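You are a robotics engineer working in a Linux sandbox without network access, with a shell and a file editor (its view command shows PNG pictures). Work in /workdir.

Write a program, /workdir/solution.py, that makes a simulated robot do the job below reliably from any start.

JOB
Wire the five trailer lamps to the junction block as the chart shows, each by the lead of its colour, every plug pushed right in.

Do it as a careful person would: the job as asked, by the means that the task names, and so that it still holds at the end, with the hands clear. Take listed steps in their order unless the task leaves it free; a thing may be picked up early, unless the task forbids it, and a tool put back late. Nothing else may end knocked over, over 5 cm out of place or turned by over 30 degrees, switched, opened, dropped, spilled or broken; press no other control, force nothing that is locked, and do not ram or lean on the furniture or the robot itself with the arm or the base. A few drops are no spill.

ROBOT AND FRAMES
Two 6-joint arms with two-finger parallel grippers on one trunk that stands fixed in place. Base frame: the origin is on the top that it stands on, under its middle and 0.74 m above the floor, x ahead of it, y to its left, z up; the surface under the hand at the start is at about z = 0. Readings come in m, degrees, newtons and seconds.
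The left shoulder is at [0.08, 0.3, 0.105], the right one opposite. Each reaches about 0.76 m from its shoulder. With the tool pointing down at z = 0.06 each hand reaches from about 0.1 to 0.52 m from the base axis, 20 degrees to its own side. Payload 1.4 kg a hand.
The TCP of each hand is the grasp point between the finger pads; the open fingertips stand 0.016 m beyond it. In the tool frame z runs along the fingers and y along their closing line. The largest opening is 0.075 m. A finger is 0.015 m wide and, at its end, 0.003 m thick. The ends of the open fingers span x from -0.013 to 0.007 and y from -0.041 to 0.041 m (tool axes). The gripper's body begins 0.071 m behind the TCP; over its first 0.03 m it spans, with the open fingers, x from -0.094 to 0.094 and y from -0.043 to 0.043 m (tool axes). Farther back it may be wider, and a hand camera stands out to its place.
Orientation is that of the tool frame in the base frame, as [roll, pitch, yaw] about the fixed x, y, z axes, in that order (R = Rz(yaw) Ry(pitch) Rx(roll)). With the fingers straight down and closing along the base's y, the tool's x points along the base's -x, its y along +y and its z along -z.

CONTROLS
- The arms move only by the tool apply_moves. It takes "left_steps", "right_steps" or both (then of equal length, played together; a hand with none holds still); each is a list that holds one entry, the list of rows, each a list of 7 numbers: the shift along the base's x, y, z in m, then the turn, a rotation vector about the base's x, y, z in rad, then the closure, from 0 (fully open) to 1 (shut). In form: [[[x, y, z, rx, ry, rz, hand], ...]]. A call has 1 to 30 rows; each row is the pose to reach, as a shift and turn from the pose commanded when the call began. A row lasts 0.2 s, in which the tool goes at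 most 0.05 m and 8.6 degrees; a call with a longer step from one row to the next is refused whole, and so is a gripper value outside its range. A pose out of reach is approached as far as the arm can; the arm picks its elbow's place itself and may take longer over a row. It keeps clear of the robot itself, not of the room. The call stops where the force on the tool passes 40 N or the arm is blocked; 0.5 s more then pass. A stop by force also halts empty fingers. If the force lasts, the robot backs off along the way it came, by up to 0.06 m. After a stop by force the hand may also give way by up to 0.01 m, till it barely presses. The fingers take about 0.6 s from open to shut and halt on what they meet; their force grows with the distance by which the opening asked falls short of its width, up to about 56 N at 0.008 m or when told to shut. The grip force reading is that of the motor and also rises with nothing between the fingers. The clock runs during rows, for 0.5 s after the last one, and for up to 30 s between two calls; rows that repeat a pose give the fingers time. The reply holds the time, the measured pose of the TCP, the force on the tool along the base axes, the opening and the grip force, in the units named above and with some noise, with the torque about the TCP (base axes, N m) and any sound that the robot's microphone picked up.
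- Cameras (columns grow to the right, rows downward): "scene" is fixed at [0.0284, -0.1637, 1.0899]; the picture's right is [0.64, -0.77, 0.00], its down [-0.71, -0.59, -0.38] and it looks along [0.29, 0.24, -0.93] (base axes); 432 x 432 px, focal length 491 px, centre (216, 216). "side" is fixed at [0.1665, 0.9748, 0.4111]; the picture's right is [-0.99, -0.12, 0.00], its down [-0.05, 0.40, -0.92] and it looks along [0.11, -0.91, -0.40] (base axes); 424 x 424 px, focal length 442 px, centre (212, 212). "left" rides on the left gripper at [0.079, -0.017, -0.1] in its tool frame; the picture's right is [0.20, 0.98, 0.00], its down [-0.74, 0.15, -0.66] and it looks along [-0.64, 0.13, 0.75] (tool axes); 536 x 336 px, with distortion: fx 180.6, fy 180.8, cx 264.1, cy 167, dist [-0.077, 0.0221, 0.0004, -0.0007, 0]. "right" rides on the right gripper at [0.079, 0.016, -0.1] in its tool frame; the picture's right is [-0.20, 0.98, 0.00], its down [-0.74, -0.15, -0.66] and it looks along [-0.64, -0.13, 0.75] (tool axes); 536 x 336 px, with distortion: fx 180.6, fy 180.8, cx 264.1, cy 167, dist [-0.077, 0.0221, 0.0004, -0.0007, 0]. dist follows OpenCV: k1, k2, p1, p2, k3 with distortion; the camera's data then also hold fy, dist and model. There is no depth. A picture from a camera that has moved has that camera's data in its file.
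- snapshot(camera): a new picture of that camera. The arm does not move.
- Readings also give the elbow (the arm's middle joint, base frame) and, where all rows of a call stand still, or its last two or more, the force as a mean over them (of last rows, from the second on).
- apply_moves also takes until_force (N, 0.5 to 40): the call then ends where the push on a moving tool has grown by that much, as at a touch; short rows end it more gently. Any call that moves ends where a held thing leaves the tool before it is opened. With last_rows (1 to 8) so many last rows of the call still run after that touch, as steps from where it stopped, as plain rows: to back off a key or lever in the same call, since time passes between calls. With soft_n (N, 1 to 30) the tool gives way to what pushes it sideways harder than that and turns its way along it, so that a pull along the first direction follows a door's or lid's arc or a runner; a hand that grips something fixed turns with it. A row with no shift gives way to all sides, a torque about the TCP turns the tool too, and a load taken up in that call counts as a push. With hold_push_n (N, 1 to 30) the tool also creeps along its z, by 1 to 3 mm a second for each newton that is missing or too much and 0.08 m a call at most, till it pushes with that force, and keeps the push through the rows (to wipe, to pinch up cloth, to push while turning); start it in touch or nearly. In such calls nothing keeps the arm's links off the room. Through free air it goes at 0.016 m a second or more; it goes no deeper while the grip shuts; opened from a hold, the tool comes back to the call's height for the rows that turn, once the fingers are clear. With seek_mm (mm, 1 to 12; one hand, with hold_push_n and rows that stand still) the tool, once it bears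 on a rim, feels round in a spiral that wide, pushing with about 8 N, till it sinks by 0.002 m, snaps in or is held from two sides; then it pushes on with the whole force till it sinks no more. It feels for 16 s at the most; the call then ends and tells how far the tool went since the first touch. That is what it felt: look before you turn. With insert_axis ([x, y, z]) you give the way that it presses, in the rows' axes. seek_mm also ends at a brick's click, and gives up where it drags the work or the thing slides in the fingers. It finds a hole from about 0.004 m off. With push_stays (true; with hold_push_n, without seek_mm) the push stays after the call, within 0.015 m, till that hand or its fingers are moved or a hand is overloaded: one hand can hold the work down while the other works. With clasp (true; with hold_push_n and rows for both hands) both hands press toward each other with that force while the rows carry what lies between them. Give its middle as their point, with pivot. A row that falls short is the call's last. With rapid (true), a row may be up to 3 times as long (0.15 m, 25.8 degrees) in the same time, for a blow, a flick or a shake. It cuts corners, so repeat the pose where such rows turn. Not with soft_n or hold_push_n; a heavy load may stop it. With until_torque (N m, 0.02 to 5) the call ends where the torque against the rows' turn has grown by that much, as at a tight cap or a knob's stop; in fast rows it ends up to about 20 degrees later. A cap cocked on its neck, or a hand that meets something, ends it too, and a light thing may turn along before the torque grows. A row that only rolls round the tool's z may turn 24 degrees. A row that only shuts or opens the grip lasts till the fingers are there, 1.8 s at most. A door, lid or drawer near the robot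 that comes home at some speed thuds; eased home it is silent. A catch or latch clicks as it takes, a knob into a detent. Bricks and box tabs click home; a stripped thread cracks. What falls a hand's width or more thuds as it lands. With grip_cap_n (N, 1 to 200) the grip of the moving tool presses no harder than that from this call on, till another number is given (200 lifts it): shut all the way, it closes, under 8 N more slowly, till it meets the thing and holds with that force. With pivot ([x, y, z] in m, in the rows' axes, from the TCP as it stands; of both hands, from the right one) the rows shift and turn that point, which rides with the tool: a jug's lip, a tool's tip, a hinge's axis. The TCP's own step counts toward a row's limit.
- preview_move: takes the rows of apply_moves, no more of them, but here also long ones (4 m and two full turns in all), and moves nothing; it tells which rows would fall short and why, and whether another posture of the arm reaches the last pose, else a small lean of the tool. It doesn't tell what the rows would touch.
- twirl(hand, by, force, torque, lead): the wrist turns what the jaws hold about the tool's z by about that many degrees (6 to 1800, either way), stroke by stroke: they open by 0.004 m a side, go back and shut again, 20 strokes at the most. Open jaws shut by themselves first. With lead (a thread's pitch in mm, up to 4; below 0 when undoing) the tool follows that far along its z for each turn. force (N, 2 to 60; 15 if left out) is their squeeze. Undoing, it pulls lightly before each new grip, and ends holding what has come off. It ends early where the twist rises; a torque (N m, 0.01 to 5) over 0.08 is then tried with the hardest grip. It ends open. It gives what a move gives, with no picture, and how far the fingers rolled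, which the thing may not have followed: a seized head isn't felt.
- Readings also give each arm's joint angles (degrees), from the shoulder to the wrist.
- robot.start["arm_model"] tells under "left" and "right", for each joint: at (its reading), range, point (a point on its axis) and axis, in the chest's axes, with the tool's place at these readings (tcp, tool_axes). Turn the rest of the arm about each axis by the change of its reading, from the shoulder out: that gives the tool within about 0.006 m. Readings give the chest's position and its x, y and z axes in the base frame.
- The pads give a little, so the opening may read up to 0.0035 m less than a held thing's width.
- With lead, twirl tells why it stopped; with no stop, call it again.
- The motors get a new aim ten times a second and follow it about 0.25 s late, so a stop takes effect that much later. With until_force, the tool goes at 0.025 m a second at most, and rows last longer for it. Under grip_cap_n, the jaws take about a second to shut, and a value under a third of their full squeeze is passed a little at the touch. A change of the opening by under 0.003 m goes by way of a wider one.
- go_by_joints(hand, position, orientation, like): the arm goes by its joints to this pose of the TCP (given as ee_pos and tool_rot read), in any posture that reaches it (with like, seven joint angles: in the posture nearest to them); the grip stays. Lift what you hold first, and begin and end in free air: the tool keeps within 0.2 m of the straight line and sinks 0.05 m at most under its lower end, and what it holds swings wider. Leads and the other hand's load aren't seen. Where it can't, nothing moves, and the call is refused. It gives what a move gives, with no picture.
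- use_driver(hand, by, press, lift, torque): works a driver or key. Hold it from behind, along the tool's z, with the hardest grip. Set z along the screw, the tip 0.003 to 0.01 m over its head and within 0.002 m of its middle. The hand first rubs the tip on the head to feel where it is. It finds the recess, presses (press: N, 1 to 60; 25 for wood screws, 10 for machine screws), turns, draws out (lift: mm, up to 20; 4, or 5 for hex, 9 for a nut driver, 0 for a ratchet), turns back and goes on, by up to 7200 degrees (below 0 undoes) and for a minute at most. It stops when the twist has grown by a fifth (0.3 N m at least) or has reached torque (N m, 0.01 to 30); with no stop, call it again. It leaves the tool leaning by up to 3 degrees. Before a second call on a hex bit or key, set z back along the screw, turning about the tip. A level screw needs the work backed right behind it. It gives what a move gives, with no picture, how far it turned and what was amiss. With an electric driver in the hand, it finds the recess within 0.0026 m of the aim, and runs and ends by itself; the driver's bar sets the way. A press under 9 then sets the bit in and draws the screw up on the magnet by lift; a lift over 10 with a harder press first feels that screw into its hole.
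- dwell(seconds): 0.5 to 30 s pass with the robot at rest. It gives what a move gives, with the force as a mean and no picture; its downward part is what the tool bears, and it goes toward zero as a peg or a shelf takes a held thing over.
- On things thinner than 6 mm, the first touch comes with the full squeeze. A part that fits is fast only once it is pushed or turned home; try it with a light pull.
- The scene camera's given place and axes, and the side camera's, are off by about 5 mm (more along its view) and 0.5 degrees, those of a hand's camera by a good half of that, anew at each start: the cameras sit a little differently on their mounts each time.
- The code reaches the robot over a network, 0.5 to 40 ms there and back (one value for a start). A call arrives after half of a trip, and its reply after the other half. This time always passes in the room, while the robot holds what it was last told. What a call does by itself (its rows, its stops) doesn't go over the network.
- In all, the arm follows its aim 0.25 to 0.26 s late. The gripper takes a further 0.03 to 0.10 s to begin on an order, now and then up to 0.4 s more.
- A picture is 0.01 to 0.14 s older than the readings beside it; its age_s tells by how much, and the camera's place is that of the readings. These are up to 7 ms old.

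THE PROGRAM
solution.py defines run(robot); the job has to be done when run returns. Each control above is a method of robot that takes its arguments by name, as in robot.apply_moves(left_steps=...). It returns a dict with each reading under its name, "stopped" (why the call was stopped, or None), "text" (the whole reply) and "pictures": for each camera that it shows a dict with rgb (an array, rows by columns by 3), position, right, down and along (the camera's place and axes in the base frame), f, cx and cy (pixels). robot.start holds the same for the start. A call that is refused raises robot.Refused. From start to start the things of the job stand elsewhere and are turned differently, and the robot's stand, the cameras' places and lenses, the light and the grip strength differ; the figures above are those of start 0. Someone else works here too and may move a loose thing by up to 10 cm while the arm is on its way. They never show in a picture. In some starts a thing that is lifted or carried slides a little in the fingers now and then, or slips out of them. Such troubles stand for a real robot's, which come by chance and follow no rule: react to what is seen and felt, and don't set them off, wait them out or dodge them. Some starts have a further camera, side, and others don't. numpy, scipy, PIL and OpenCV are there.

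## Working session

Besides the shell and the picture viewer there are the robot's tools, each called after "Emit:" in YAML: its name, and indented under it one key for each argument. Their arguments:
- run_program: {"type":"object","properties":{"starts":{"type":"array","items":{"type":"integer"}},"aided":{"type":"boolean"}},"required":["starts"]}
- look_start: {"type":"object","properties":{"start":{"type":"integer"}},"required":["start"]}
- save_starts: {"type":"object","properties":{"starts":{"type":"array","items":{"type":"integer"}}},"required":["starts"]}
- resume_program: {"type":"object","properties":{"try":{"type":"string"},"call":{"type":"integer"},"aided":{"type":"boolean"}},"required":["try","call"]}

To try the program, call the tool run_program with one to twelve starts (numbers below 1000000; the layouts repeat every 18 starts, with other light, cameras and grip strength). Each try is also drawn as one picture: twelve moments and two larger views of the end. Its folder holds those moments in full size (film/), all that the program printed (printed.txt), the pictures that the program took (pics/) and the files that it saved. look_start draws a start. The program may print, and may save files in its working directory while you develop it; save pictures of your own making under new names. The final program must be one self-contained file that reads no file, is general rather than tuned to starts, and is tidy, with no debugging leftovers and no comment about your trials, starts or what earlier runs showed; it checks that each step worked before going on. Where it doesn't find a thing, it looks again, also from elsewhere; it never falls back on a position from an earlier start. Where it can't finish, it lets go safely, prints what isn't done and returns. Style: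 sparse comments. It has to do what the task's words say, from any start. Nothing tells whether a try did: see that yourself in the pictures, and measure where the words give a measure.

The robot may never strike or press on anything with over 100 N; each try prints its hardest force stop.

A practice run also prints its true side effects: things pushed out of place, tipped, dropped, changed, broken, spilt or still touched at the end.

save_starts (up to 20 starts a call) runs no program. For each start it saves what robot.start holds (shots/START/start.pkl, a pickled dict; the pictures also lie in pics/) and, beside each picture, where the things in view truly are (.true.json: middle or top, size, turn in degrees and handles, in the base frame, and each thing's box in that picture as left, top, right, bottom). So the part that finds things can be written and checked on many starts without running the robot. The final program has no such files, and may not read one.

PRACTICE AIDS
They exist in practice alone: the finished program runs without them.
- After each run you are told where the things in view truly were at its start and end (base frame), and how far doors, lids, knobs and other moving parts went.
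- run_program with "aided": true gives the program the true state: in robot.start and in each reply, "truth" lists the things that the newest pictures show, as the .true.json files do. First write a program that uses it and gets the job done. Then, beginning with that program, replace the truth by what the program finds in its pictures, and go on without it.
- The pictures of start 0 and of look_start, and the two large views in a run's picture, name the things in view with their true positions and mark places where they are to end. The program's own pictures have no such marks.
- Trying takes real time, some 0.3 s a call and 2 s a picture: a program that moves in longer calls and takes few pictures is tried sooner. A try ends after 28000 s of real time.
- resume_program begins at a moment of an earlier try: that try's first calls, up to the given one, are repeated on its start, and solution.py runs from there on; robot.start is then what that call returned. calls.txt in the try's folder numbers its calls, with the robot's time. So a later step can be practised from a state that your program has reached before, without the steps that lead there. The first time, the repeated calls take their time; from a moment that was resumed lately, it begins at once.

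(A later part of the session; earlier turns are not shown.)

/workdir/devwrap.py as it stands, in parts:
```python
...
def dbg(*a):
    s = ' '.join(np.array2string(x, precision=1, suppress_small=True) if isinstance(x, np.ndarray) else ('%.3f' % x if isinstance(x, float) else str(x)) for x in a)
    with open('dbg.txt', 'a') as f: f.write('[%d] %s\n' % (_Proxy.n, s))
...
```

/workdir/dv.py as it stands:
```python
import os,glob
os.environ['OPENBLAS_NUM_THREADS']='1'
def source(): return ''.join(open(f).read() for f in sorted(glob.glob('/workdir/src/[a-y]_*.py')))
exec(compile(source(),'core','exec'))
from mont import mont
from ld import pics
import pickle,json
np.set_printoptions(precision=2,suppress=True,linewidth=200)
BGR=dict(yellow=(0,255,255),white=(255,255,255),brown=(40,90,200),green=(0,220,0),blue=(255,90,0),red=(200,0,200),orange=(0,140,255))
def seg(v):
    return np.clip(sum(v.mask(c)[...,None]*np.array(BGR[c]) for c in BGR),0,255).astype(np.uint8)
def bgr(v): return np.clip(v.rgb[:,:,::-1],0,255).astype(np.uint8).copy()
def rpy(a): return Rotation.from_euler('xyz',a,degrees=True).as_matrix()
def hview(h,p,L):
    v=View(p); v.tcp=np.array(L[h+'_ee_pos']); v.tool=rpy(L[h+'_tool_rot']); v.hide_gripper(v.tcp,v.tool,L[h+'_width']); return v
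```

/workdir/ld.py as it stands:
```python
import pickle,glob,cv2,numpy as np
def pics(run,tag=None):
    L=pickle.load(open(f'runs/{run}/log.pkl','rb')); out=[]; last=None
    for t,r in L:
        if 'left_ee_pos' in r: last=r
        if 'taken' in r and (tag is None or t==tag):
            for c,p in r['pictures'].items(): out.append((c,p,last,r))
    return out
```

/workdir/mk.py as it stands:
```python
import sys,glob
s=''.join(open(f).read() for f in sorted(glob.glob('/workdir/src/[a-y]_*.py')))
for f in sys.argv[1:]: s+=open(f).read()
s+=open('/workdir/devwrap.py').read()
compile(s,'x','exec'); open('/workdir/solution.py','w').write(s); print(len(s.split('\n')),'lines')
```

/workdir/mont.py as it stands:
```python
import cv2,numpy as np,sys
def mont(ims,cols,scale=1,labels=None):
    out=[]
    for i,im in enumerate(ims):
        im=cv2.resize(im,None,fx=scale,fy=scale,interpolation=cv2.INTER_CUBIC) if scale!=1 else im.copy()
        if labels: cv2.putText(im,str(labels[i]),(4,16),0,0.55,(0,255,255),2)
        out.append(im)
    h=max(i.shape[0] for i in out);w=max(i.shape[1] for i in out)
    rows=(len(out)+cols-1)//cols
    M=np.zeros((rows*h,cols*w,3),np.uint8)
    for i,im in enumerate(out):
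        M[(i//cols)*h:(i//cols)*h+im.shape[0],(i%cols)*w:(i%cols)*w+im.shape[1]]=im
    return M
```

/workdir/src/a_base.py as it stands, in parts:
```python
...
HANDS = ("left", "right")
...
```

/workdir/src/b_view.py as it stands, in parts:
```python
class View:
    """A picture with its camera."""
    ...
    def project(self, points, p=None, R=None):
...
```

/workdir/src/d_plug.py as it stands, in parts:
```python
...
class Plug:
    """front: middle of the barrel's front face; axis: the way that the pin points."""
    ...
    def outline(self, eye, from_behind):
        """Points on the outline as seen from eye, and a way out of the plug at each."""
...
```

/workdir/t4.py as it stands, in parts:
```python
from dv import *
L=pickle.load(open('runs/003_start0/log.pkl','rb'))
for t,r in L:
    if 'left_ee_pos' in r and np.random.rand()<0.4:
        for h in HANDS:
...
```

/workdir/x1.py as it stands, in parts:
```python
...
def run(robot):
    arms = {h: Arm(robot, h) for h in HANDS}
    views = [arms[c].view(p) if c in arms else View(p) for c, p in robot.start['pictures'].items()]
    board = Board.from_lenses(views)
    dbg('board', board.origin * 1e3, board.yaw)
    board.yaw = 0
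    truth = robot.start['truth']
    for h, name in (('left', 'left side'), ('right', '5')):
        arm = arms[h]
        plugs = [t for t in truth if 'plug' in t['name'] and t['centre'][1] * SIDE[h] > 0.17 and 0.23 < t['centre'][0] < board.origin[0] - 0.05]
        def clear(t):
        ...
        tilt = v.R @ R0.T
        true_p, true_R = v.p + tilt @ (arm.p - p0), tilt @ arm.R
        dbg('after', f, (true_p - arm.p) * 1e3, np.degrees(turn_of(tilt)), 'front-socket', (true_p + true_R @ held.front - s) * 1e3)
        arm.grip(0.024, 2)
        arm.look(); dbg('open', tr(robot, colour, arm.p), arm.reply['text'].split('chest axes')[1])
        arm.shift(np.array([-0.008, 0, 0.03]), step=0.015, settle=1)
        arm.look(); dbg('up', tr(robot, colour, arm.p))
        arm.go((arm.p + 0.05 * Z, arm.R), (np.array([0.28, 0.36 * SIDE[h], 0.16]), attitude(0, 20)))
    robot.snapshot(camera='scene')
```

```bash
cd /workdir; tail -32 runs/004_start0/dbg.txt | head -16| cut -c1-260; echo; cut -c1-300 runs/004_start4/dbg.txt
```

```text
[33] look 0.035 [(array([ 266.37248384, -190.81481182,    8.30649862]), -92.8314732206442, 0.9375)] true (array([ 263., -178.,    7.]), -79.0, 90)
[33]  fit [ 266.2 -186.7   10.8] -92.557 0.875
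[34]    mv r 6 [-31.4 -81.1 -37.8] [  0.4  -0.3 -29.9]  -> t47.1 [ 296.9 -102.1   92.1] F [2.4 3.8 0.6] w32.3  
[35] look 0.012 [(array([ 266.29828586, -189.86631618,    8.89552207]), -92.78778894996456, 0.9375)] true (array([ 263., -178.,    7.]), -79.0, 90)
[35]  fit [ 266.  -184.5   12.1] -92.280 0.812
[36]    mv r 6 [-30.6 -74.9 -58.5] [ -0.1  -0.2 -28.9]  -> t48.0 [ 297.7 -104.9   91. ] F [1.9 3.7 1.3] w32.3  
[37] look None [(array([ 266.52752135, -190.04736905,    8.70871315]), -92.55401238151765, 0.953125)] true (array([ 263., -178.,    7.]), -79.0, 90)
[37]  fit [ 266.4 -185.4   11.6] -92.280 0.844
[38]    mv r 28 [-30.  -70.5 -79.1] [ -0.3  -0.4 -27.5] {'until_force': 7} -> t49.2 [ 297.2 -107.8   88.4] F [1.7 2.8 1. ] w32.3  
[38] Traceback (most recent call last):
  File "solution.py", line 733, in run
    _run(_Proxy(robot))
    ~~~~^^^^^^^^^^^^^^^
  File "solution.py", line 656, in run
    arm.go((p - 0.012 * Z, R), step=0.004, until_force=7)
    ~~~~~~^^^^^^^^^^^^^^^^^^^^^^^^^^^^^^^^^^^^^^^^^^^^^^^

[0] board [384.  96.   0.] 0
[1]    mv l 7 [-75.4 -16.3 -56.4] [  0.2 -34.6  -0. ]  -> t2.9 [322.9 281.6  59.9] F [ 0.5 -1.   2.9] w75.1  
[2] survey ['left tail', 'left side', '1', '2', '3', '4'] [ -4.3  -2.9 -14.2]
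[3]    mv l 17 [-45.9  60.9  27.7] [ 0.1 -0.  90.2]  -> t7.4 [278.2 342.4  87.7] F [-0.4 -0.3  0. ] w31.6  
[4] look 0.035 [(array([280.50137244, 358.18526453,   9.05603265]), 87.99123798951723, 1.0)] true (array([277., 350.,   7.]), -145.0, 90)
[4]  fit [280.7 355.7  11.2] 88.283 1.000
[5]    mv l 2 [  2.3   5.7 -32. ] [ 0.1 -0.2 -1.6]  -> t8.4 [280.8 346.4  55.2] F [ 0.1 -0.4  1.2] w31.6  
[6] look 0.012 [(array([279.79532209, 355.73078853,  10.5845716 ]), 88.18879275509036, 0.90625)] true (array([277., 350.,   7.]), -145.0, 90)
[6]  fit [280.3 351.5  13.3] 88.485 0.937
[7]    mv l 2 [ -0.7  -2.5 -20.8] [-0.1  0.3 -0.2]  -> t9.6 [279.7 345.4  34.9] F [-3.2 -0.1  0. ] w31.6  
[8] look None [(array([278.44238907, 358.39831597,   8.81821339]), 86.46597745453865, 0.8629821727265102)] true (array([277., 350.,   7.]), -145.0, 90)
[8]  fit [279.1 353.5  11.2] 87.341 0.743
[9]    mv l 7 [ -0.9   0.6 -26. ] [-0.1 -0.4 -0.8] {'until_force': 7} -> t11.6 [278.4 346.3  19.4] F [-0.5 -2.6  2.4] w31.6 stopped in row 6 (left hand): the force on the tool changed by as much as was asked; the commanded pose now lies on the row's line, as far along as the tool got 
[10] down [276.7 366.1   8. ] 85.779 0.512 rel [ 35.2   1.9 -12.4] true (array([277., 350.,   7.]), -145.0, 90)
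[11]    mv l 2 [0.  0.  0.5] [0. 0. 0.]  -> t12.8 [278.8 345.9  19.5] F [ 1.3 -0.4  1.1] w12.4  
[12] shut true (array([278., 350.,   7.]), 175.0, 90)
[12] held [25.9  0.9 -9.9] [57.1 -0.4 -5.3] 0.330 true (array([278., 350.,   7.]), 175.0, 90)
[13]    mv l 4 [ 0.  0. 60.] [ 0.  0. -0.]  -> t14.2 [278.5 346.6  79.5] F [ 0.8  0.2 -1.1] w12.4  
[14] held [21.4 -0.3 -9.2] [57.1 -0.7 -5. ] 0.370 true (array([277., 350.,  66.]), 175.0, 90)
[15]    mv l 18 [ 54.1 -64.8 -40.3] [  0.    0.  -87.9]  -> t18.4 [332.  281.2  40.9] F [ 0.1 -0.2  2. ] w12.4  
[16] held [16.7 -1.5 -9.5] [56.9 -0.6 -6.7] 0.421 true (array([336., 282.,  22.]), -172.0, 87)
[16] locate ['left tail', '1', '2', '3', '4', ('left tail', 0.02), ('2', 0.0), ('3', 0.0)] [ -3.8  -2.3 -14.4] [ 1.5  1.1 -0.7] front-socket [-39.3  -4.  -13.4]
[17]    mv l 4 [20.8  4.7 13.3] [-1.4 -1.2  0.6]  -> t20.0 [353.4 286.5  51.7] F [-2.7 -0.4 -1.1] w12.4  
[18] held [ 15.3  -1.2 -10.3] [56.5  0.3 -9.3] 0.446 true (array([357., 286.,  33.]), -135.0, 88)
[18] locate ['left tail', '1', '2', '3', ('left tail', 0.02), ('2', 0.0), ('3', 0.0)] [ -3.8  -3.3 -14. ] [ 1.4  0.9 -0.5] front-socket [-19.1   0.4  -2.5]
[19]    mv l 2 [ 6.1 -0.3  2.7] [0.  0.1 0.1]  -> t21.3 [355.1 285.7  53.5] F [-5.4 -0.4  3.6] w12.4  
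[20] held [ 12.4  -0.7 -13. ] [ 55.1   1.7 -15.7] 0.640 true (array([358., 285.,  35.]), -142.0, 88)
[20] locate ['left tail', '1', '2', '3', ('left tail', 0.02), ('2', 0.0), ('3', 0.0)] [ -4.5  -3.5 -13.7] [ 1.4  1.  -0.6] front-socket [-21.1  -0.   -3.4]
[21]    mv l 2 [7.9 0.1 3.3] [ 0.2 -0.8  0.2]  -> t22.6 [357.2 285.7  54.1] F [-8.1  0.   0.4] w12.4  
[22] held [ 10.4  -0.8 -13.7] [ 54.4   2.2 -18. ] 0.736 true (array([360., 285.,  35.]), -152.0, 87)
[22] locate ['left tail', '1', '2', '3', ('left tail', 0.02), ('2', 0.0), ('3', 0.0)] [ -4.8  -3.5 -13.6] [ 1.3  1.  -0.6] front-socket [-21.5  -0.1  -3.4]
[23]    mv l 10 [0. 0. 0.] [0. 0. 0.] {'hold_push_n': 20, 'seek_mm': 4, 'insert_axis': [0.9997929917921815, 0.01073043273373858, 0.017286739906198827]} -> t37.7 [362.  285.2  57. ] F [-0.4 -0.5 -1.1] w12.4 stopped in row 10 (left hand): it sank and bears again, or is held from two sides; the command
[23] : [[1.0, 0.0, 0.0], [0.0, 1.0, 0.0], [0.0, 0.0, 1.0]]
stopped in row 10 (left hand): it sank and bears again, or is held from two sides; the commanded pose is now the measured one
[24] held [ 11.7  -0.3 -14.6] [ 54.5   2.1 -17.6] 0.700 true (array([361., 285.,  41.]), -175.0, 73)
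[24] after ['left tail', '1', '2', '3', ('left tail', 0.02), ('2', 0.0), ('3', 0.0)] [-5.2 -3.2 -8.1] [ 1.2  0.8 -0.9] front-socket [-19.9   0.2   1.7]
[25]    mv l 2 [0. 0. 0.] [0. 0. 0.]  -> t39.2 [362.  287.   56.8] F [-1.9  0.9  0. ] w24.0  
[26] open (array([360., 284.,  31.]), -17.0, 96) : [[1.0, 0.0, 0.0], [0.0, 1.0, 0.0], [0.0, 0.0, 1.0]]
[27]    mv l 4 [-8.  0. 30.] [ 0. -0.  0.]  -> t40.5 [358.8 287.7  87.3] F [ 0.4  0.4 -1.9] w24.1  
[28] up (array([360., 284.,  31.]), -17.0, 96)
[29]    mv l 5 [-78.8  72.3  72.7] [ 0.8  1.3 -1.5]  -> t42.1 [279.7 360.  161. ] F [3.  1.1 2.1] w24.1  
[30]    mv r 11 [-74.  314.2 -70.9] [ -0.2 -35.    0. ]  -> t44.8 [322.4  14.7  61.1] F [0.4 1.  1.1] w75.0  
[31] survey ['1', '2', '3', '5', 'plate', 'right side', 'right tail', ('left side', -0.02)] [ -5.3  -7.  -13.4]
[32]    mv r 18 [ -82.4 -257.2   26.5] [ -0.1  -0.  -90.2]  -> t48.4 [ 260.3 -186.5   92.1] F [0.2 1.7 1. ] w32.8  
[33] look 0.035 [(array([ 247.72176706, -253.4165004 ,    9.21810955]), -93.02338509457705, 0.9375)] true (array([ 241., -238.,    7.]), 174.0, 90)
[33]  fit [ 247.3 -248.    12.8] -92.480 0.812
[34]    mv r 5 [-12.7 -54.  -34.8] [  0.2  -0.2 -22.7]  -> t49.2 [ 260.9 -189.9   89.8] F [0.8 3.3 1. ] w32.8  
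[35] look 0.012 [(array([ 247.57307286, -252.87774636,    9.71618808]), -93.33990027591973, 0.9375)] true (array([ 241., -238.,    7.]), 174.0, 90)
[35]  fit [ 247.2 -246.8   13.8] -92.730 0.875
[36]    mv r 5 [-13.4 -49.3 -54.6] [ -0.   -0.4 -22. ]  -> t50.2 [ 260.4 -193.6   87.3] F [-0.6  2.2  2.5] w32.8  
[37] look None [(array([ 247.2520017 , -251.79653985,    9.7940368 ]), -93.50088287321022, 0.9375)] true (array([ 241., -238.,    7.]), 174.0, 90)
[37]  fit [ 246.9 -246.    13.6] -92.927 0.875
[38]    mv r 23 [-13.1 -44.9 -76. ] [ -0.4  -0.4 -21.1] {'until_force': 7} -> t51.5 [ 261.1 -199.2   80.5] F [-2.  -1.4 -0.4] w32.8  
[39] down [ 246.4 -244.2   14.6] -92.988 0.906 rel [ 54.1 -31.6 -66.7] true (array([ 241., -238.,    7.]), 174.0, 90)
[40]    mv r 2 [0.  0.  0.5] [0. 0. 0.]  -> t52.6 [ 261.1 -199.2   80.6] F [-0.4  0.1  1.1] w0.0  
[41] shut true (array([ 241., -238.,    7.]), 174.0, 90)
[41] held [ 22.3  -2.4 -10.1] [57.3  0.1 -0.3] 0.017 true (array([ 241., -238.,    7.]), 174.0, 90)
[42]    mv r 4 [ 0.  0. 60.] [ 0. -0.  0.]  -> t53.6 [ 261.9 -199.2  118.1] F [-0.5 -0.8 -2.4] w0.0  
[43] held [22.6 -2.3 -9.9] [57.3  0.2 -0.4] 0.011 true (array([ 241., -238.,    7.]), 174.0, 90)
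[44]    mv r 19 [ 69.5 217.5 -78.2] [-0.4 -0.7 73.4]  -> t54.4 [ 262.3 -198.5  119.2] F [-0.4 -1.2 -1.9] w0.0  
[45] held [22.8 -3.  -9.4] [57.3  0.2 -0.5] 0.070 true (array([ 241., -238.,    7.]), 174.0, 90)
[45] locate ['right side', 'right tail', ('right side', 0.0), ('right side', 0.02)] [ -5.    4.  -10.4] [ 2.1 -1.5 -0.1] front-socket [-122.9 -232.7   68.3]
[46]    mv r 28 [ 83.6 210.8 -79.5] [-1.5  2.  73.5]  -> t60.9 [345.5   9.5  39.3] F [-0.9 -2.8 -0.9] w0.0  
[47] held [22.8 -3.1 -9.3] [57.3  0.3 -0.6] 0.002 true (array([ 241., -238.,    7.]), 174.0, 90)
[47] locate ['1', '2', '3', '4', 'plate', 'right side', ('2', 0.0), ('1', 0.0), ('right side', 0.0), ('right side', 0.02)] [ -1.9  -5.6 -10. ] [ 0.6 -1.1  1.1] front-socket [-17.6 -15.  -10.1]
[48]    mv r 3 [ 5.1 15.1  9.8] [ 1.8 -0.4 -1.1]  -> t62.2 [350.3  25.9  50.3] F [-1.6 -5.3  0.5] w0.0  
[49] held [22.8 -3.1 -9.4] [57.3  0.2 -0.6] 0.001 true (array([360., 284.,  31.]), -17.0, 96)
[49] locate ['1', '2', '3', '4', 'plate', 'right side', ('2', 0.0), ('1', 0.0), ('right side', 0.0), ('right side', 0.02)] [ -2.   -5.3 -10.1] [ 0.5 -1.2  1.2] front-socket [-12.8   1.8   1. ]
[50]    mv r 2 [-0.1 -1.5 -0.8] [-0.1  0.3 -0.6]  -> t63.4 [349.9  24.7  49.1] F [-0.9  0.   0.6] w0.0  
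[51] held [23.4 -2.7 -9. ] [57.3  0.2 -0.6] 0.010 true (array([360., 284.,  31.]), -17.0, 96)
[51] locate ['1', '2', '3', '4', 'plate', 'right side', ('2', 0.0), ('1', 0.0), ('right side', 0.0), ('right side', 0.02)] [ -3.1  -4.5 -10.3] [ 0.5 -1.3  1.3] front-socket [-13.7   1.5  -0.3]
[52]    mv r 10 [0. 0. 0.] [0. 0. 0.] {'hold_push_n': 20, 'seek_mm': 4, 'insert_axis': [0.9994962838391515, -0.022696514944209035, -0.022182127966281554]} -> t79.4 [365.8  31.2  60.9] F [-7.8  4.4  5. ] w0.0  
[52] : [[1.0, 0.0, 0.0], [0.0, 1.0, 0.0], [0.0, 0.0, 1.0]]
[53] held [23.4 -2.6 -9.1] [57.3  0.2 -0.4] 0.008 true (array([360., 284.,  31.]), -17.0, 96)
[53] after ['1', '2', '3', '4', 'plate', 'right side', ('2', 0.0), ('4', 0.0), ('1', 0.0), ('right side', 0.0), ('right side', 0.02)] [-6.6 -3.9 -9.5] [ 0.5 -0.6  1.6] front-socket [-3.2  8.3  8.7]
[54]    mv r 2 [0. 0. 0.] [0. 0. 0.]  -> t80.8 [365.8  43.6  60.4] F [-11.4   2.4   3. ] w23.8  
[55] open (array([360., 284.,  31.]), -17.0, 96) : [[1.0, 0.0, 0.0], [0.0, 1.0, 0.0], [0.0, 0.0, 1.0]]
[56]    mv r 4 [-8.  0. 30.] [ 0. -0.  0.]  -> t82.1 [388.9  52.9  95.4] F [-0.3  1.3 -0.8] w24.0  
[57] up (array([360., 284.,  31.]), -17.0, 96)
[58]    mv r 13 [-108.9 -412.9   64.6] [ 1.1 11.7  1.1]  -> t85.3 [ 288.4 -356.6  165.6] F [-1.   0.9 -2.9] w24.0  
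[59] real 134.068
```

```bash
cd /workdir; cat >> dv.py <<'E'
class Run:
    def __init__(s,name):
        s.dir=glob.glob(f'/workdir/runs/{name}*')[0] if not os.path.isdir(f'/workdir/runs/{name}') else f'/workdir/runs/{name}'
        s.L=pickle.load(open(s.dir+'/log.pkl','rb')); s.shots={}; s.keeps={}; s.calls={}; last=None
        for kind,n,a,r in s.L:
            if kind=='keep': s.keeps.setdefault(n,[]).append((a,r)); continue
            s.calls[n]=(kind,a,r)
            if 'left_ee_pos' in r: last=r
            if kind=='snapshot': s.shots[n]=(a['camera'],r,last)
    def view(s,n):
        c,r,L=s.shots[n]; p=dict(r['pictures'][c]); p['rgb']=cv2.imread(f'{s.dir}/pics/{n:03d}_{c}.png')[:,:,::-1]
        v=hview(c,p,L) if c in HANDS else View(p); v.cam=c; v.truth=r.get('truth'); v.L=L; return v
def crop(v,box=(190,90,340,230),k=4,plugs=(),flip=True,label=None):
    x0,y0,x1,y1=box; im=cv2.resize(bgr(v)[y0:y1,x0:x1],None,fx=k,fy=k,interpolation=cv2.INTER_CUBIC)
    for p in plugs:
        for u in v.project(p.outline(v.p,(v.p-p.middle)@p.axis<0)[0]): cv2.circle(im,tuple(np.round((u-[x0,y0]+0.5)*k-0.5).astype(int)),1,(0,0,255),-1)
    if flip: im=im[::-1,::-1].copy()
    if label is not None: cv2.putText(im,str(label),(4,18),0,0.6,(0,255,255),2)
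    return im
E
cat > t5.py <<'E'
from dv import *
import sys
R=Run(sys.argv[1]); ims=[]
for n in map(int,sys.argv[2].split(',')):
    v=R.view(n); P=[Plug(k['colour'],k['front'],k['axis']) for t,k in R.keeps.get(n,[]) if t=='plug']
    ims.append(crop(v,(205,95,325,215),4,P,label=n))
cv2.imwrite('v/a.png',mont(ims,4))
E
python3 t5.py 004_start4 6,8,10,12,14,16,18,20,22,24,26,28; grep -A12 "mv l 7" runs/004_start6/dbg.txt | head -0; sed -n 33,70p runs/004_start6/dbg.txt | cut -c1-280
```

```text
[23] : [[1.0, 0.0, -0.0001], [0.0, 1.0, 0.0], [0.0001, 0.0, 1.0]]
[24] held [25.4  2.  -6.8] [57.2 -0.3 -3.2] 0.042 true (array([365., 186.,   7.]), 178.0, 90)
[24] after ['left tail', '1', '2', '3', ('left tail', 0.02), ('left side', -0.02), ('1', 0.0), ('2', 0.0), ('3', 0.0)] [-5.5  4.5 -6.7] [ 0.2  1.  -0.5] front-socket [7.3 1.5 9. ]
[25]    mv l 2 [0. 0. 0.] [0. 0. 0.]  -> t38.7 [417.4 175.5  60.2] F [-15.4  -8.   -0.8] w23.3  
[26] open (array([365., 186.,   7.]), 178.0, 90) : [[1.0, 0.0, 0.0], [0.0, 1.0, 0.0], [0.0, 0.0, 1.0]]
[27]    mv l 4 [-8.  0. 30.] [-0.  0.  0.]  -> t40.0 [459.8 185.3 104.7] F [ 0.7 -1.7 -1.3] w23.9  
[28] up (array([365., 186.,   7.]), 178.0, 90)
[29]    mv l 9 [-179.8  174.7   55.3] [ 2.7 13.6 -0.5]  -> t42.4 [284.7 361.8 164.1] F [3.1 0.4 3.1] w23.9  
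[30]    mv r 9 [-30.9 222.  -70.9] [ -0.1 -34.8   0.1]  -> t44.7 [367.1 -75.   59.3] F [0.  0.1 1.6] w74.9  
[31] survey ['1', '2', '3', '5', 'plate', 'right side', 'right tail', ('1', 0.0), ('2', 0.0)] [-1.9  2.8 -2. ]
[32]    mv r 18 [ -81.1 -245.5   28.3] [ -0.3  -0.2 -90.3]  -> t49.1 [ 288.1 -321.6   88.7] F [2.5 0.4 0. ] w31.9  
[33] look 0.035 [(array([ 283.17852742, -325.17316427,    6.13673286]), -88.51847129148825, 1.0)] true (array([ 286., -328.,    7.]), -3.0, 90)
[33]  fit [ 283.1 -325.4    5.9] -88.494 1.000
[34]    mv r 3 [ -5.2   3.7 -38.7] [ 0.5 -0.2  1.5]  -> t50.4 [ 281.9 -318.1   50.6] F [ 0.  -0.1  1.1] w31.9  
[35] look 0.012 [(array([ 283.76854929, -321.67671104,    7.41136339]), -87.83716054397166, 0.9652166366577148)] true (array([ 286., -328.,    7.]), -3.0, 90)
[35]  fit [ 283.8 -321.     7.9] -87.847 0.902
[36]    mv r 2 [  1.6   4.6 -21.7] [-0.   0.1  1.1]  -> t51.5 [ 282.9 -313.2   29.1] F [-0.3 -1.3  0.7] w31.9  
[37] look None [(array([ 283.63042915, -321.47595521,    6.54511724]), -87.61560763953646, 0.866417786435338)] true (array([ 286., -328.,    7.]), -3.0, 90)
[37]  fit [ 283.7 -321.3    6.7] -87.719 0.739
[38]    mv r 7 [  0.5  -0.6 -24.8] [-0.3 -0.1  0.1] {'until_force': 7} -> t53.4 [ 282.3 -314.    16.3] F [-1.1 -0.1  0.2] w31.9 stopped in row 6 (right hand): the force on the tool changed by as much as was asked; the commanded pose now lies on the row's line, as far along as the
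[39] down [ 283.7 -325.4    5.2] -86.772 0.614 rel [ 26.8   1.  -12.1] true (array([ 286., -328.,    7.]), -3.0, 90)
[40]    mv r 2 [0.  0.  0.5] [0. 0. 0.]  -> t54.6 [ 283.1 -313.5   16.5] F [-1.8 -1.4  0.7] w12.2  
[41] shut true (array([ 286., -328.,    7.]), -24.0, 90)
[41] held [ 27.4  -2.2 -11.9] [57.2 -0.8 -2.4] 0.336 true (array([ 286., -328.,    7.]), -24.0, 90)
[42]    mv r 4 [ 0.  0. 60.] [-0. -0.  0.]  -> t56.0 [ 283.5 -312.8   75.3] F [ 0.3 -0.5 -1.6] w12.2  
[43] held [ 22.2  -0.1 -10.7] [57.2 -0.  -3.1] 0.326 true (array([ 286., -327.,   65.]), -21.0, 90)
[44]    mv r 21 [ 92.3 236.9 -34.6] [ 0.1 -0.1 87.3]  -> t60.8 [375.4 -76.6  42.3] F [-1.   0.4  1. ] w12.2  
[45] held [ 23.2  -0.3 -11.5] [57.3 -1.6 -1.8] 0.519 true (array([389., -81.,  29.]), 53.0, 89)
[45] locate ['1', '2', '3', '4', 'plate', 'right side', 'right tail', ('1', 0.0), ('2', 0.0), ('3', 0.0), ('plate', -0.02), ('right side', 0.02)] [-3.4 -0.2 -3.8] [-1.4  1.3 -1. ] front-socket [-33.   -2.   -3.4]
[46]    mv r 3 [14.7  1.3  3.4] [ 1.4 -1.   1.6]  -> t62.4 [390.  -76.7  45. ] F [-0.1  2.   0.9] w12.2  
[47] held [ 24.2  -0.5 -11.7] [57.2 -2.4 -1.1] 0.440 true (array([403., -80.,  31.]), 36.0, 89)
[47] locate ['1', '2', '3', '4', 'plate', 'right side', ('1', 0.0), ('2', 0.0), ('3', 0.0), ('plate', -0.02), ('right side', 0.02)] [-3.7 -0.2 -4.4] [-1.4  1.4 -1. ] front-socket [-17.6  -1.4  -1.3]
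[48]    mv r 2 [4.5 1.4 1.2] [ 0.2 -0.4 -0.2]  -> t63.7 [393.5 -75.6  45.8] F [-3.3 -2.5 -0.3] w12.2  
[49] held [ 24.5  -0.8 -11.8] [57.2 -3.3 -1.2] 0.414 true (array([407., -79.,  32.]), 10.0, 89)
[49] locate ['1', '2', '3', '4', 'plate', 'right side', ('1', 0.0), ('2', 0.0), ('3', 0.0), ('plate', -0.02), ('right side', 0.02)] [-3.8 -0.2 -4.6] [-1.4  1.4 -1. ] front-socket [-13.8  -0.5  -0.6]
[50]    mv r 2 [0.7 0.6 0.6] [-0.3 -0.2 -0. ]  -> t64.9 [393.7 -74.   46.6] F [-0.1 -0.1  0.3] w12.2  
[51] held [ 24.7  -1.6 -12.4] [57.2 -3.8 -1.5] 0.375 true (array([407., -79.,  33.]), 32.0, 89)
[51] locate ['1', '2', '3', '4', 'plate', 'right side', ('1', 0.0), ('2', 0.0), ('3', 0.0), ('plate', -0.02), ('right side', 0.02)] [-3.1 -1.5 -4.7] [-1.4  1.3 -1.2] front-socket [-12.7  -1.1  -0.5][ WARN:0@0.417] global loadsave.cpp:275 findDecoder imread_('/workdir/runs/004_start4/pics/006_left.png'): can't open/read file: check file path/integrity
Traceback (most recent call last):
  File "/workdir/t5.py", line 5, in <module>
    v=R.view(n); P=[Plug(k['colour'],k['front'],k['axis']) for t,k in R.keeps.get(n,[]) if t=='plug']
  File "/workdir/dv.py", line 26, in view
    c,r,L=s.shots[n]; p=dict(r['pictures'][c]); p['rgb']=cv2.imread(f'{s.dir}/pics/{n:03d}_{c}.png')[:,:,::-1]
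                                                         ~~~~~~~~~~~~~~~~~~~~~~~~~~~~~~~~~~~~~~~~~~~^^^^^^^^^^
TypeError: 'NoneType' object is not subscriptable
```

View /workdir/v/a.png

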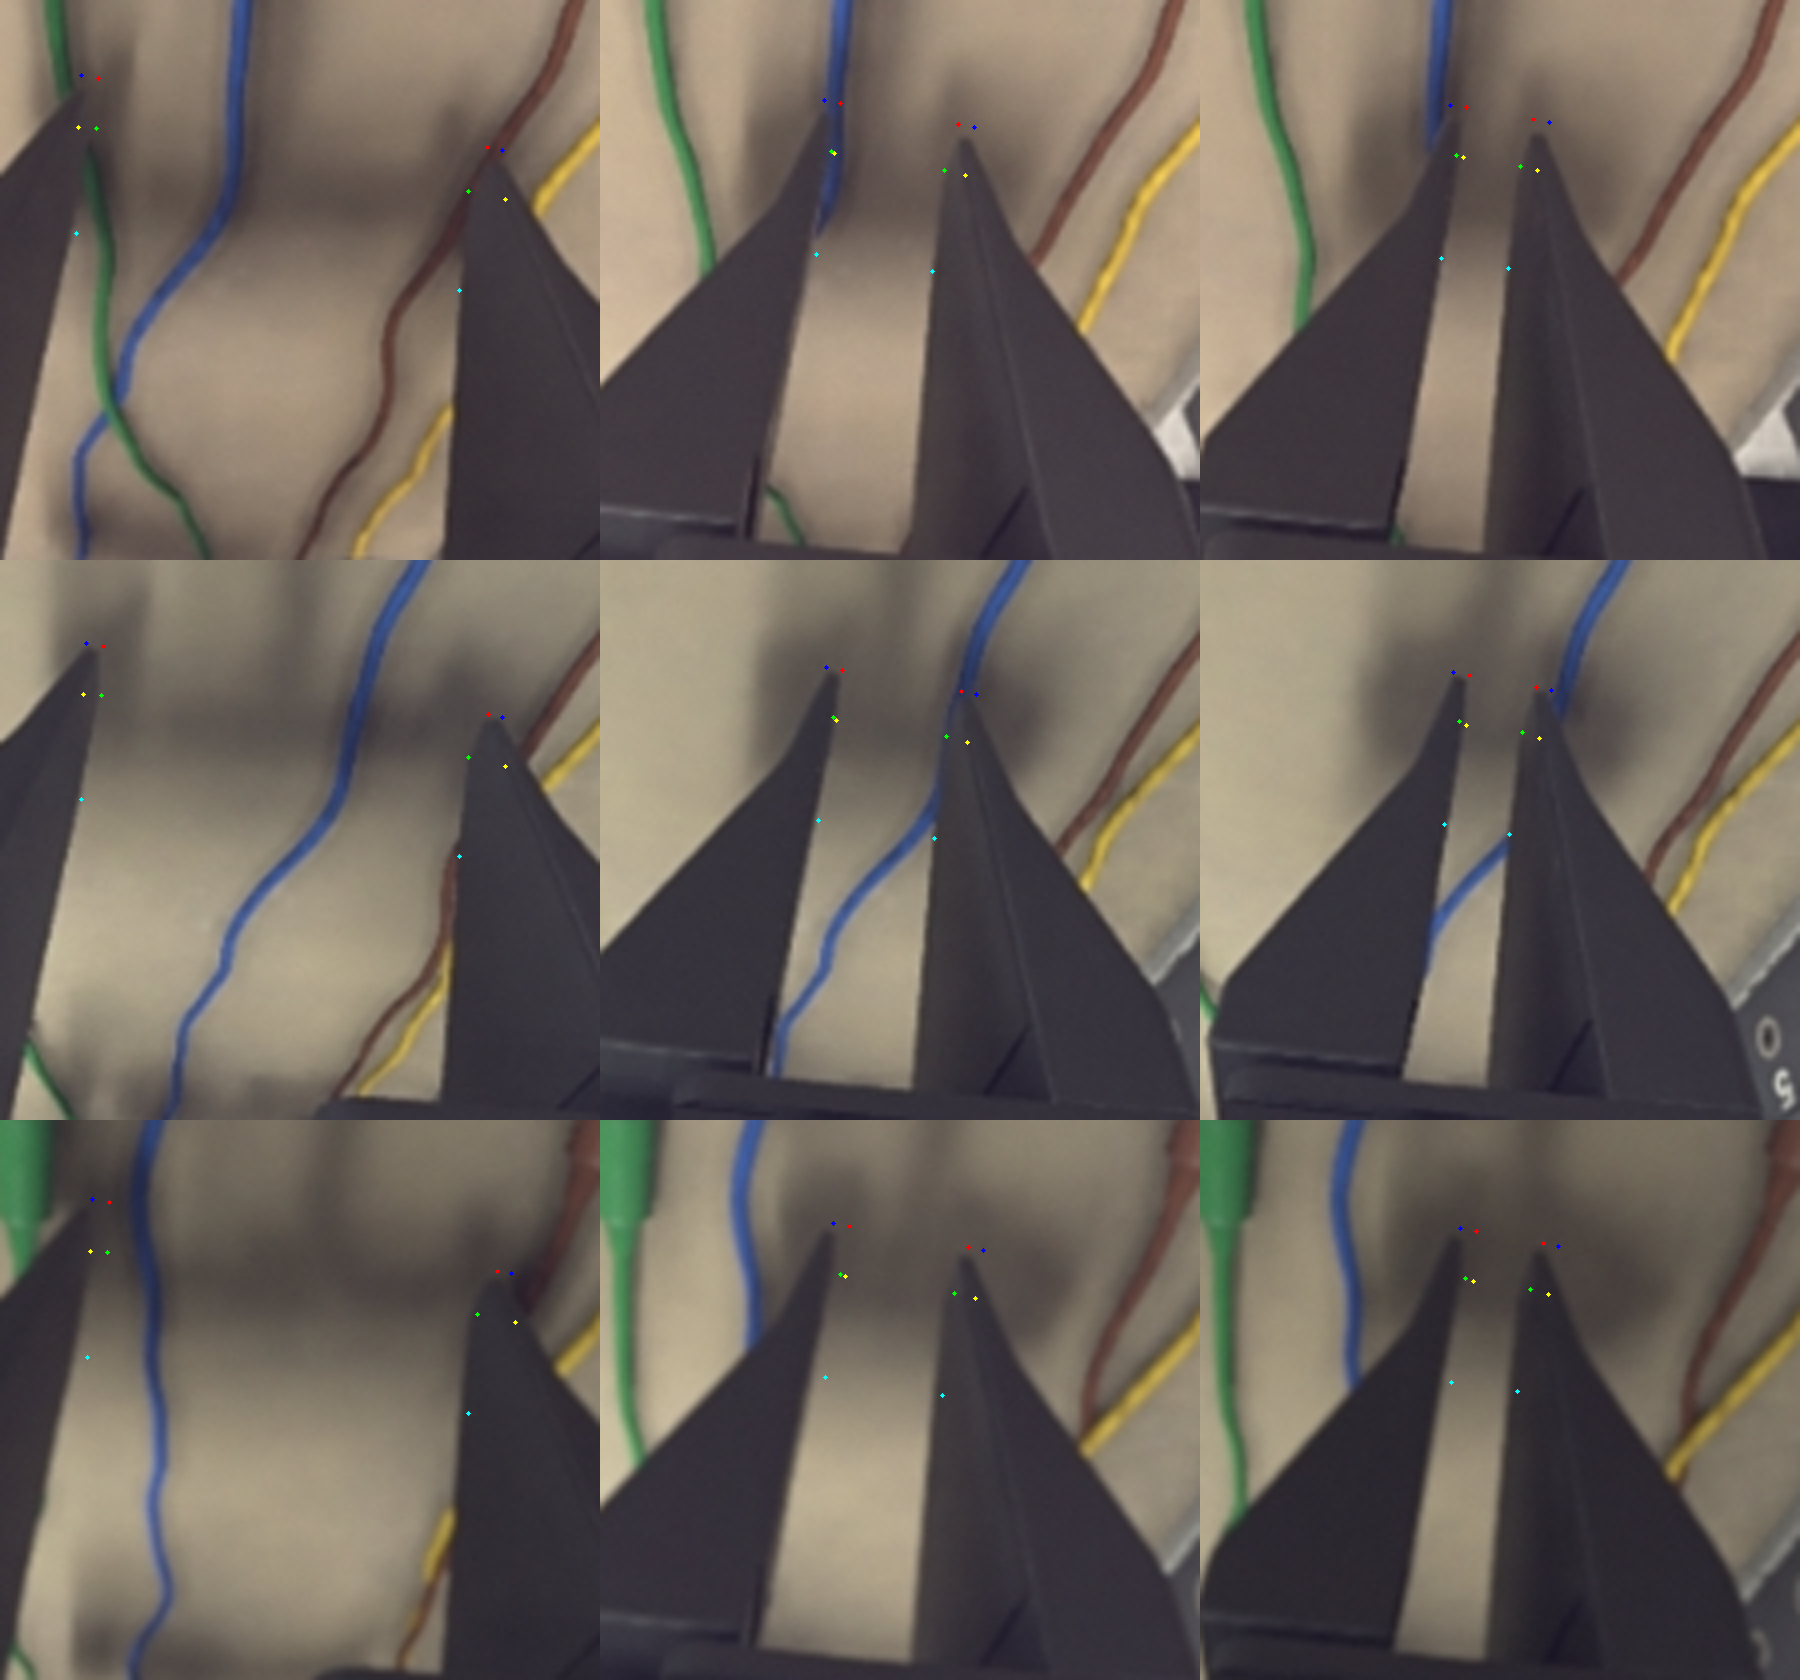

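```bash
cd /workdir; ls runs/004_start4/pics | grep png | tr '\n' ' '; head -8 runs/004_start4/calls.txt; tail -3 runs/004_start4/calls.txt;  sed -n 71,90p runs/004_start6/dbg.txt | cut -c1-280
```

```text
000_left.png 000_right.png 000_scene.png 000_side.png 002_left.png 005_left.png 007_left.png 009_left.png 011_left.png 014_left.png 016_left.png 019_left.png 021_left.png 023_left.png 025_left.png 028_left.png 030_left.png 032_left.png 036_right.png 038_right.png 040_right.png 043_right.png 045_right.png 047_right.png 049_right.png 051_right.png 054_right.png 056_right.png 058_right.png 061_right.png 063_right.png 065_right.png 068_scene.png 1 2.9 s apply_moves
2 3.0 s snapshot
3 7.4 s apply_moves
4 7.4 s snapshot
5 8.4 s apply_moves
6 8.4 s snapshot
7 9.6 s apply_moves
8 9.6 s snapshot
57 82.2 s snapshot
58 85.3 s apply_moves
59 85.3 s snapshot
[52]    mv r 10 [0. 0. 0.] [0. 0. 0.] {'hold_push_n': 20, 'seek_mm': 4, 'insert_axis': [0.9995056595089833, 0.020978831328560807, 0.023416345692684817]} -> t72.9 [400.3 -78.6  51.7] F [1.2 3.1 3.9] w12.2 stopped in row 10 (right hand): it sank and bears again, or is held from two
[52] : [[1.0, 0.0, 0.0], [0.0, 1.0, 0.0], [0.0, 0.0, 1.0]]
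stopped in row 10 (right hand): it sank and bears again, or is held from two sides; the commanded pose is now the measured one
[53] held [ 24.4  -1.3 -12. ] [57.1 -4.5 -1.4] 0.372 true (array([411., -81.,  37.]), 2.0, 82)
[53] after ['1', '2', '3', '4', 'plate', 'right side', ('1', 0.0), ('2', 0.0), ('3', 0.0), ('plate', -0.02), ('right side', 0.02)] [-3.8  0.1 -3.8] [-1.4  1.2 -1. ] front-socket [-9.1 -2.6  2.5]
[54]    mv r 2 [0. 0. 0.] [0. 0. 0.]  -> t74.7 [400.2 -78.1  51.9] F [ 0.  -0.7  0.2] w24.1  
[55] open (array([411., -81.,  35.]), 6.0, 87) : [[1.0, 0.0, 0.0], [0.0, 1.0, 0.0], [0.0, 0.0, 1.0]]
[56]    mv r 4 [-8.  0. 30.] [ 0. -0. -0.]  -> t76.1 [394.3 -79.6  79.8] F [ 1.7  0.1 -1.9] w24.1  
[57] up (array([411., -81.,  35.]), 6.0, 87)
[58]    mv r 10 [-114.3 -280.4   80.2] [-1.6  8.6 -3.4]  -> t78.6 [ 279.8 -360.4  160.6] F [-1.2  1.2 -3.1] w24.1  
[59] real 124.562
```

```bash
cd /workdir; python3 - <<'E'
s=open('dv.py').read()
s=s.replace("    def view(s,n):","        s.files=dict(zip(sorted(s.shots),sorted(f for f in glob.glob(s.dir+'/pics/*.png') if '/000_' not in f)))\n    def view(s,n):").replace("cv2.imread(f'{s.dir}/pics/{n:03d}_{c}.png')","cv2.imread(s.files[n])")
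open('dv.py','w').write(s)
E
python3 t5.py 004_start4 6,8,10,12,14,16,18,20,22,24,26,28
```

```text
(no output)
```

View /workdir/v/a.png

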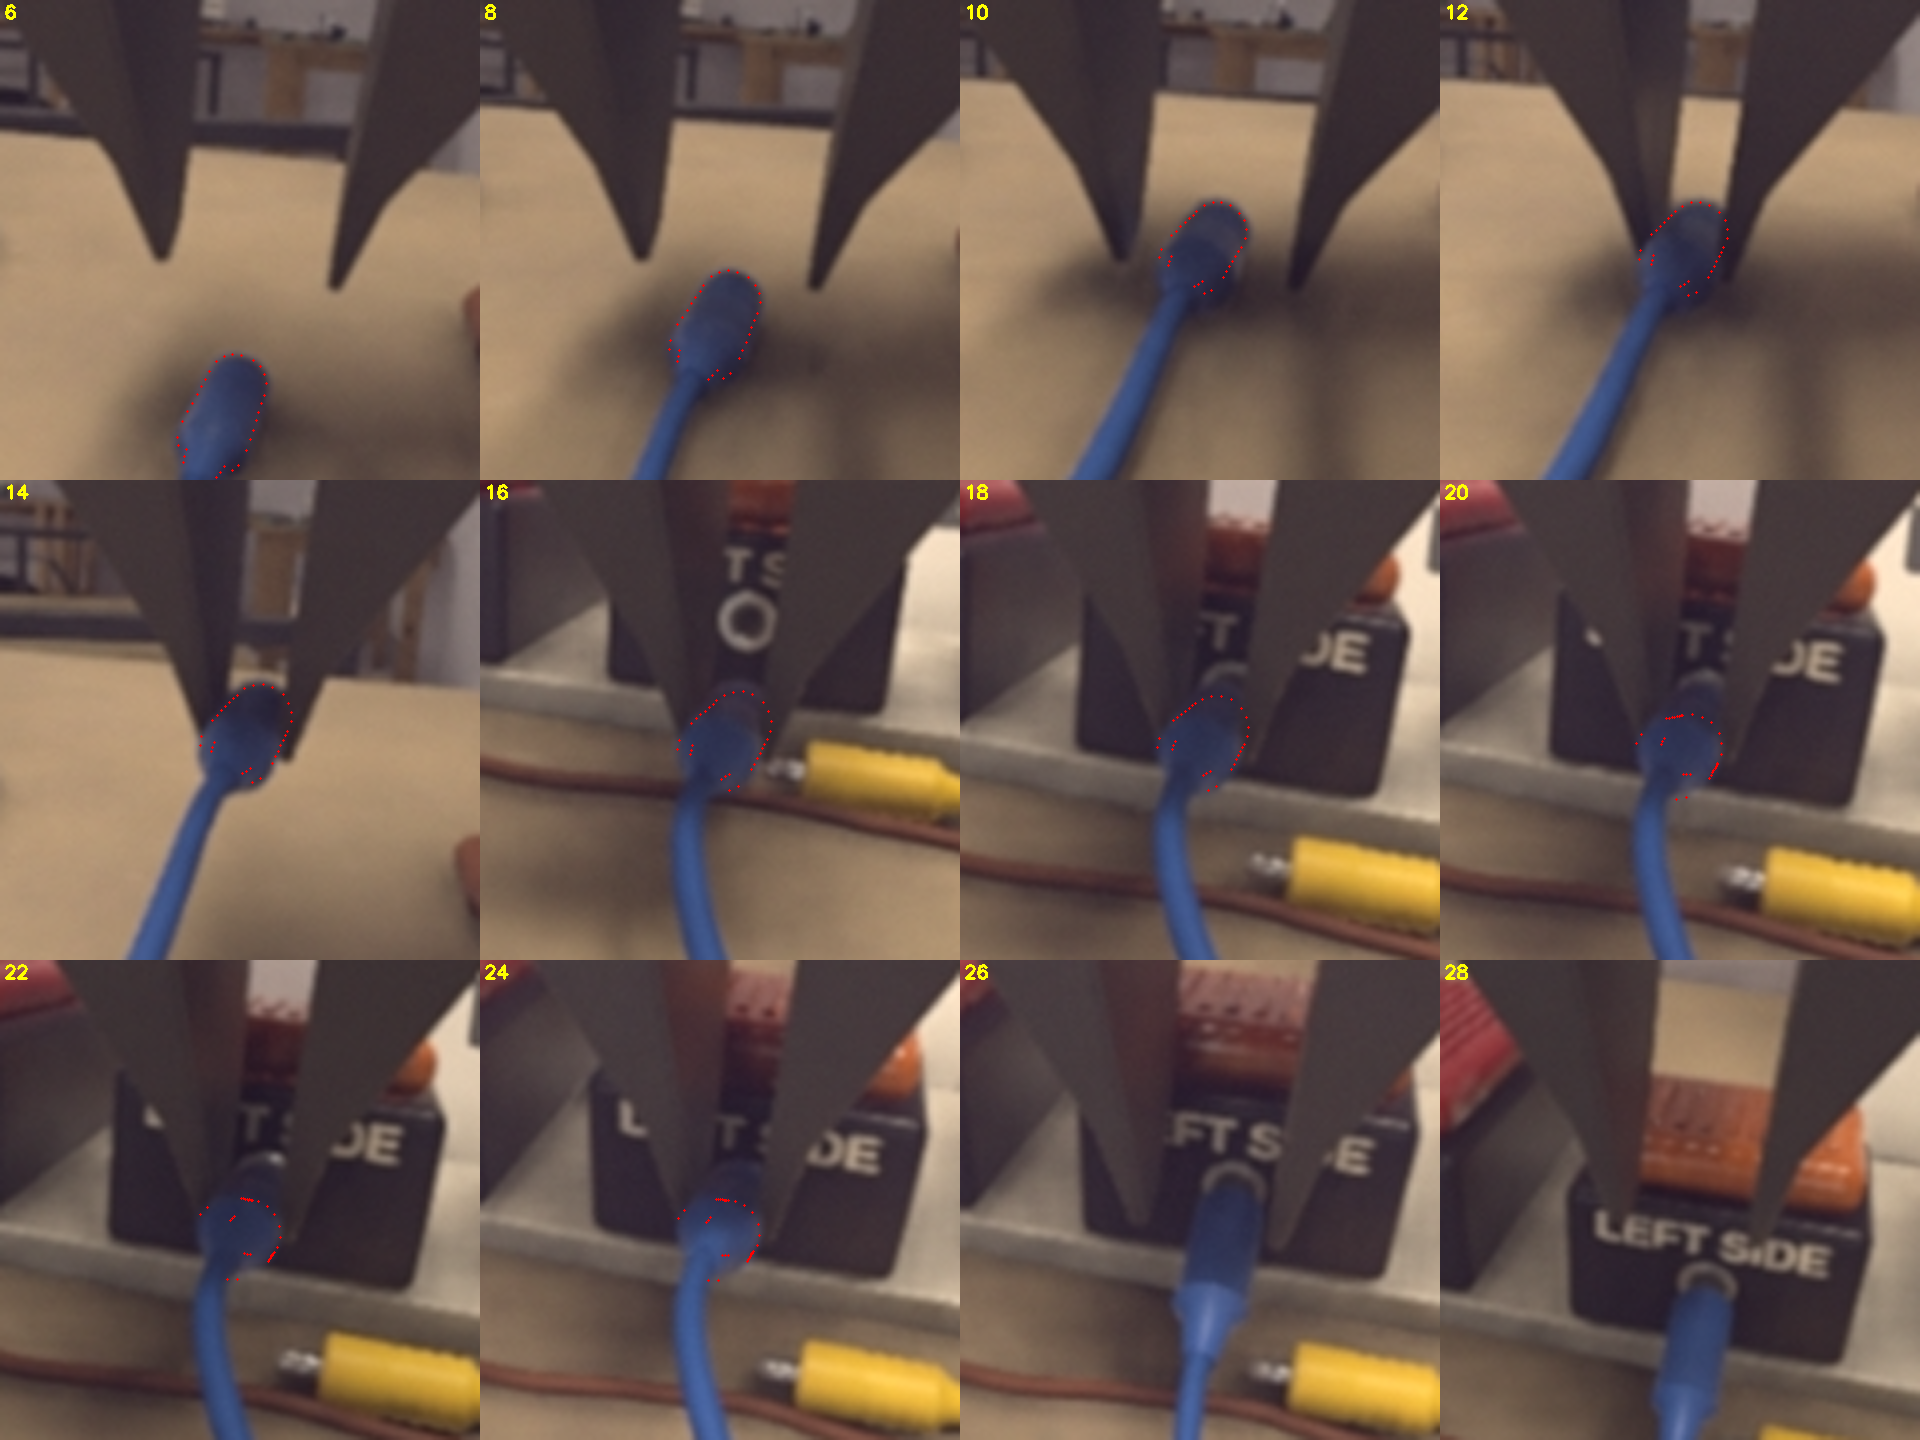

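```bash
cd /workdir; cat > x2.py <<'E'


def run(robot):
    h = 'left' if robot.start['left_width'] < 0.02 else 'right'
    def tr():
        robot.snapshot(camera=h)
        T = [t for t in robot.truth if t['name'] == 'blue plug' and t['centre'][2] > 0.015]
        dbg('true', [(t['centre'], t['tilt']) for t in T])
    def mv(d, g=1.0, n=1):
        r = robot.apply_moves(**{h + '_steps': [[[*d, 0, 0, 0, g]] * n]})
        extra = r['text'].split('chest axes')[1].split('\n')[1:]
        dbg('rot', r[h + '_tool_rot'], 'T', r[h + '_ft_torque'], extra)
        return r
    tr()
    for k in range(22):
        r = mv([0.0025, 0, 0]); tr()
        if r['stopped']: break
    for k in range(22):
        r = mv([-0.004, 0, 0]); tr()
        if r['stopped']: break
E
python3 mk.py x2.py
```

```text
657 lines
```

Emit:
resume_program:
  try: "004_start4"
  call: 17
  aided: true

```text
start 4: the program ran to its end; ended at 49 s after 81 calls; force stops 1, the hardest at 41 N; side effects: lamps blue lead a is still touched; picture: runs/005_start4/film.png
truly, at the start (base frame, m): yellow lead middle [0.354, -0.049, 0.003]; yellow plug middle [0.355, 0.252, 0.007], turned -38.0 degrees; yellow plug middle [0.353, -0.349, 0.007], turned -3.0 degrees; white lead middle [0.157, 0.132, 0.003]; white plug middle [0.173, 0.432, 0.007], turned -3.0 degrees; white plug middle [0.141, -0.168, 0.007], turned -6.0 degrees; brown lead middle [0.335, 0.113, 0.003]; brown plug middle [0.344, 0.413, 0.007], turned -6.0 degrees; brown plug middle [0.324, -0.188, 0.007], turned -5.0 degrees; green lead middle [0.173, -0.04, 0.003]; green plug middle [0.18, 0.261, 0.007], turned -4.0 degrees; green plug middle [0.167, -0.341, 0.007], turned -6.0 degrees; blue lead middle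 [0.258, 0.05, 0.003]; blue plug middle [0.277, 0.35, 0.007], turned -145.0 degrees; blue plug middle [0.24, -0.25, 0.007], turned -8.0 degrees; wiring chart middle [0.604, 0.04, 0.133], turned -90.0 degrees
truly, at the end (base frame, m): yellow lead middle [0.354, -0.049, 0.003]; yellow plug middle [0.355, 0.252, 0.007], turned -38.0 degrees; yellow plug middle [0.353, -0.349, 0.007], turned -3.0 degrees; white lead middle [0.157, 0.132, 0.003]; white plug middle [0.173, 0.432, 0.007], turned -3.0 degrees; white plug middle [0.141, -0.168, 0.007], turned -6.0 degrees; brown lead middle [0.335, 0.113, 0.003]; brown plug middle [0.344, 0.413, 0.007], turned -6.0 degrees; brown plug middle [0.324, -0.188, 0.007], turned -5.0 degrees; green lead middle [0.173, -0.04, 0.003]; green plug middle [0.18, 0.261, 0.007], turned 8.0 degrees; green plug middle [0.167, -0.341, 0.007], turned -5.0 degrees; blue lead middle [0.221, 0.056, 0.008]; blue plug middle [0.279, 0.286, 0.029], turned -171.0 degrees; blue plug middle [0.241, -0.238, 0.007], turned 171.0 degrees; wiring chart middle [0.604, 0.04, 0.133], turned -90.0 degrees
```

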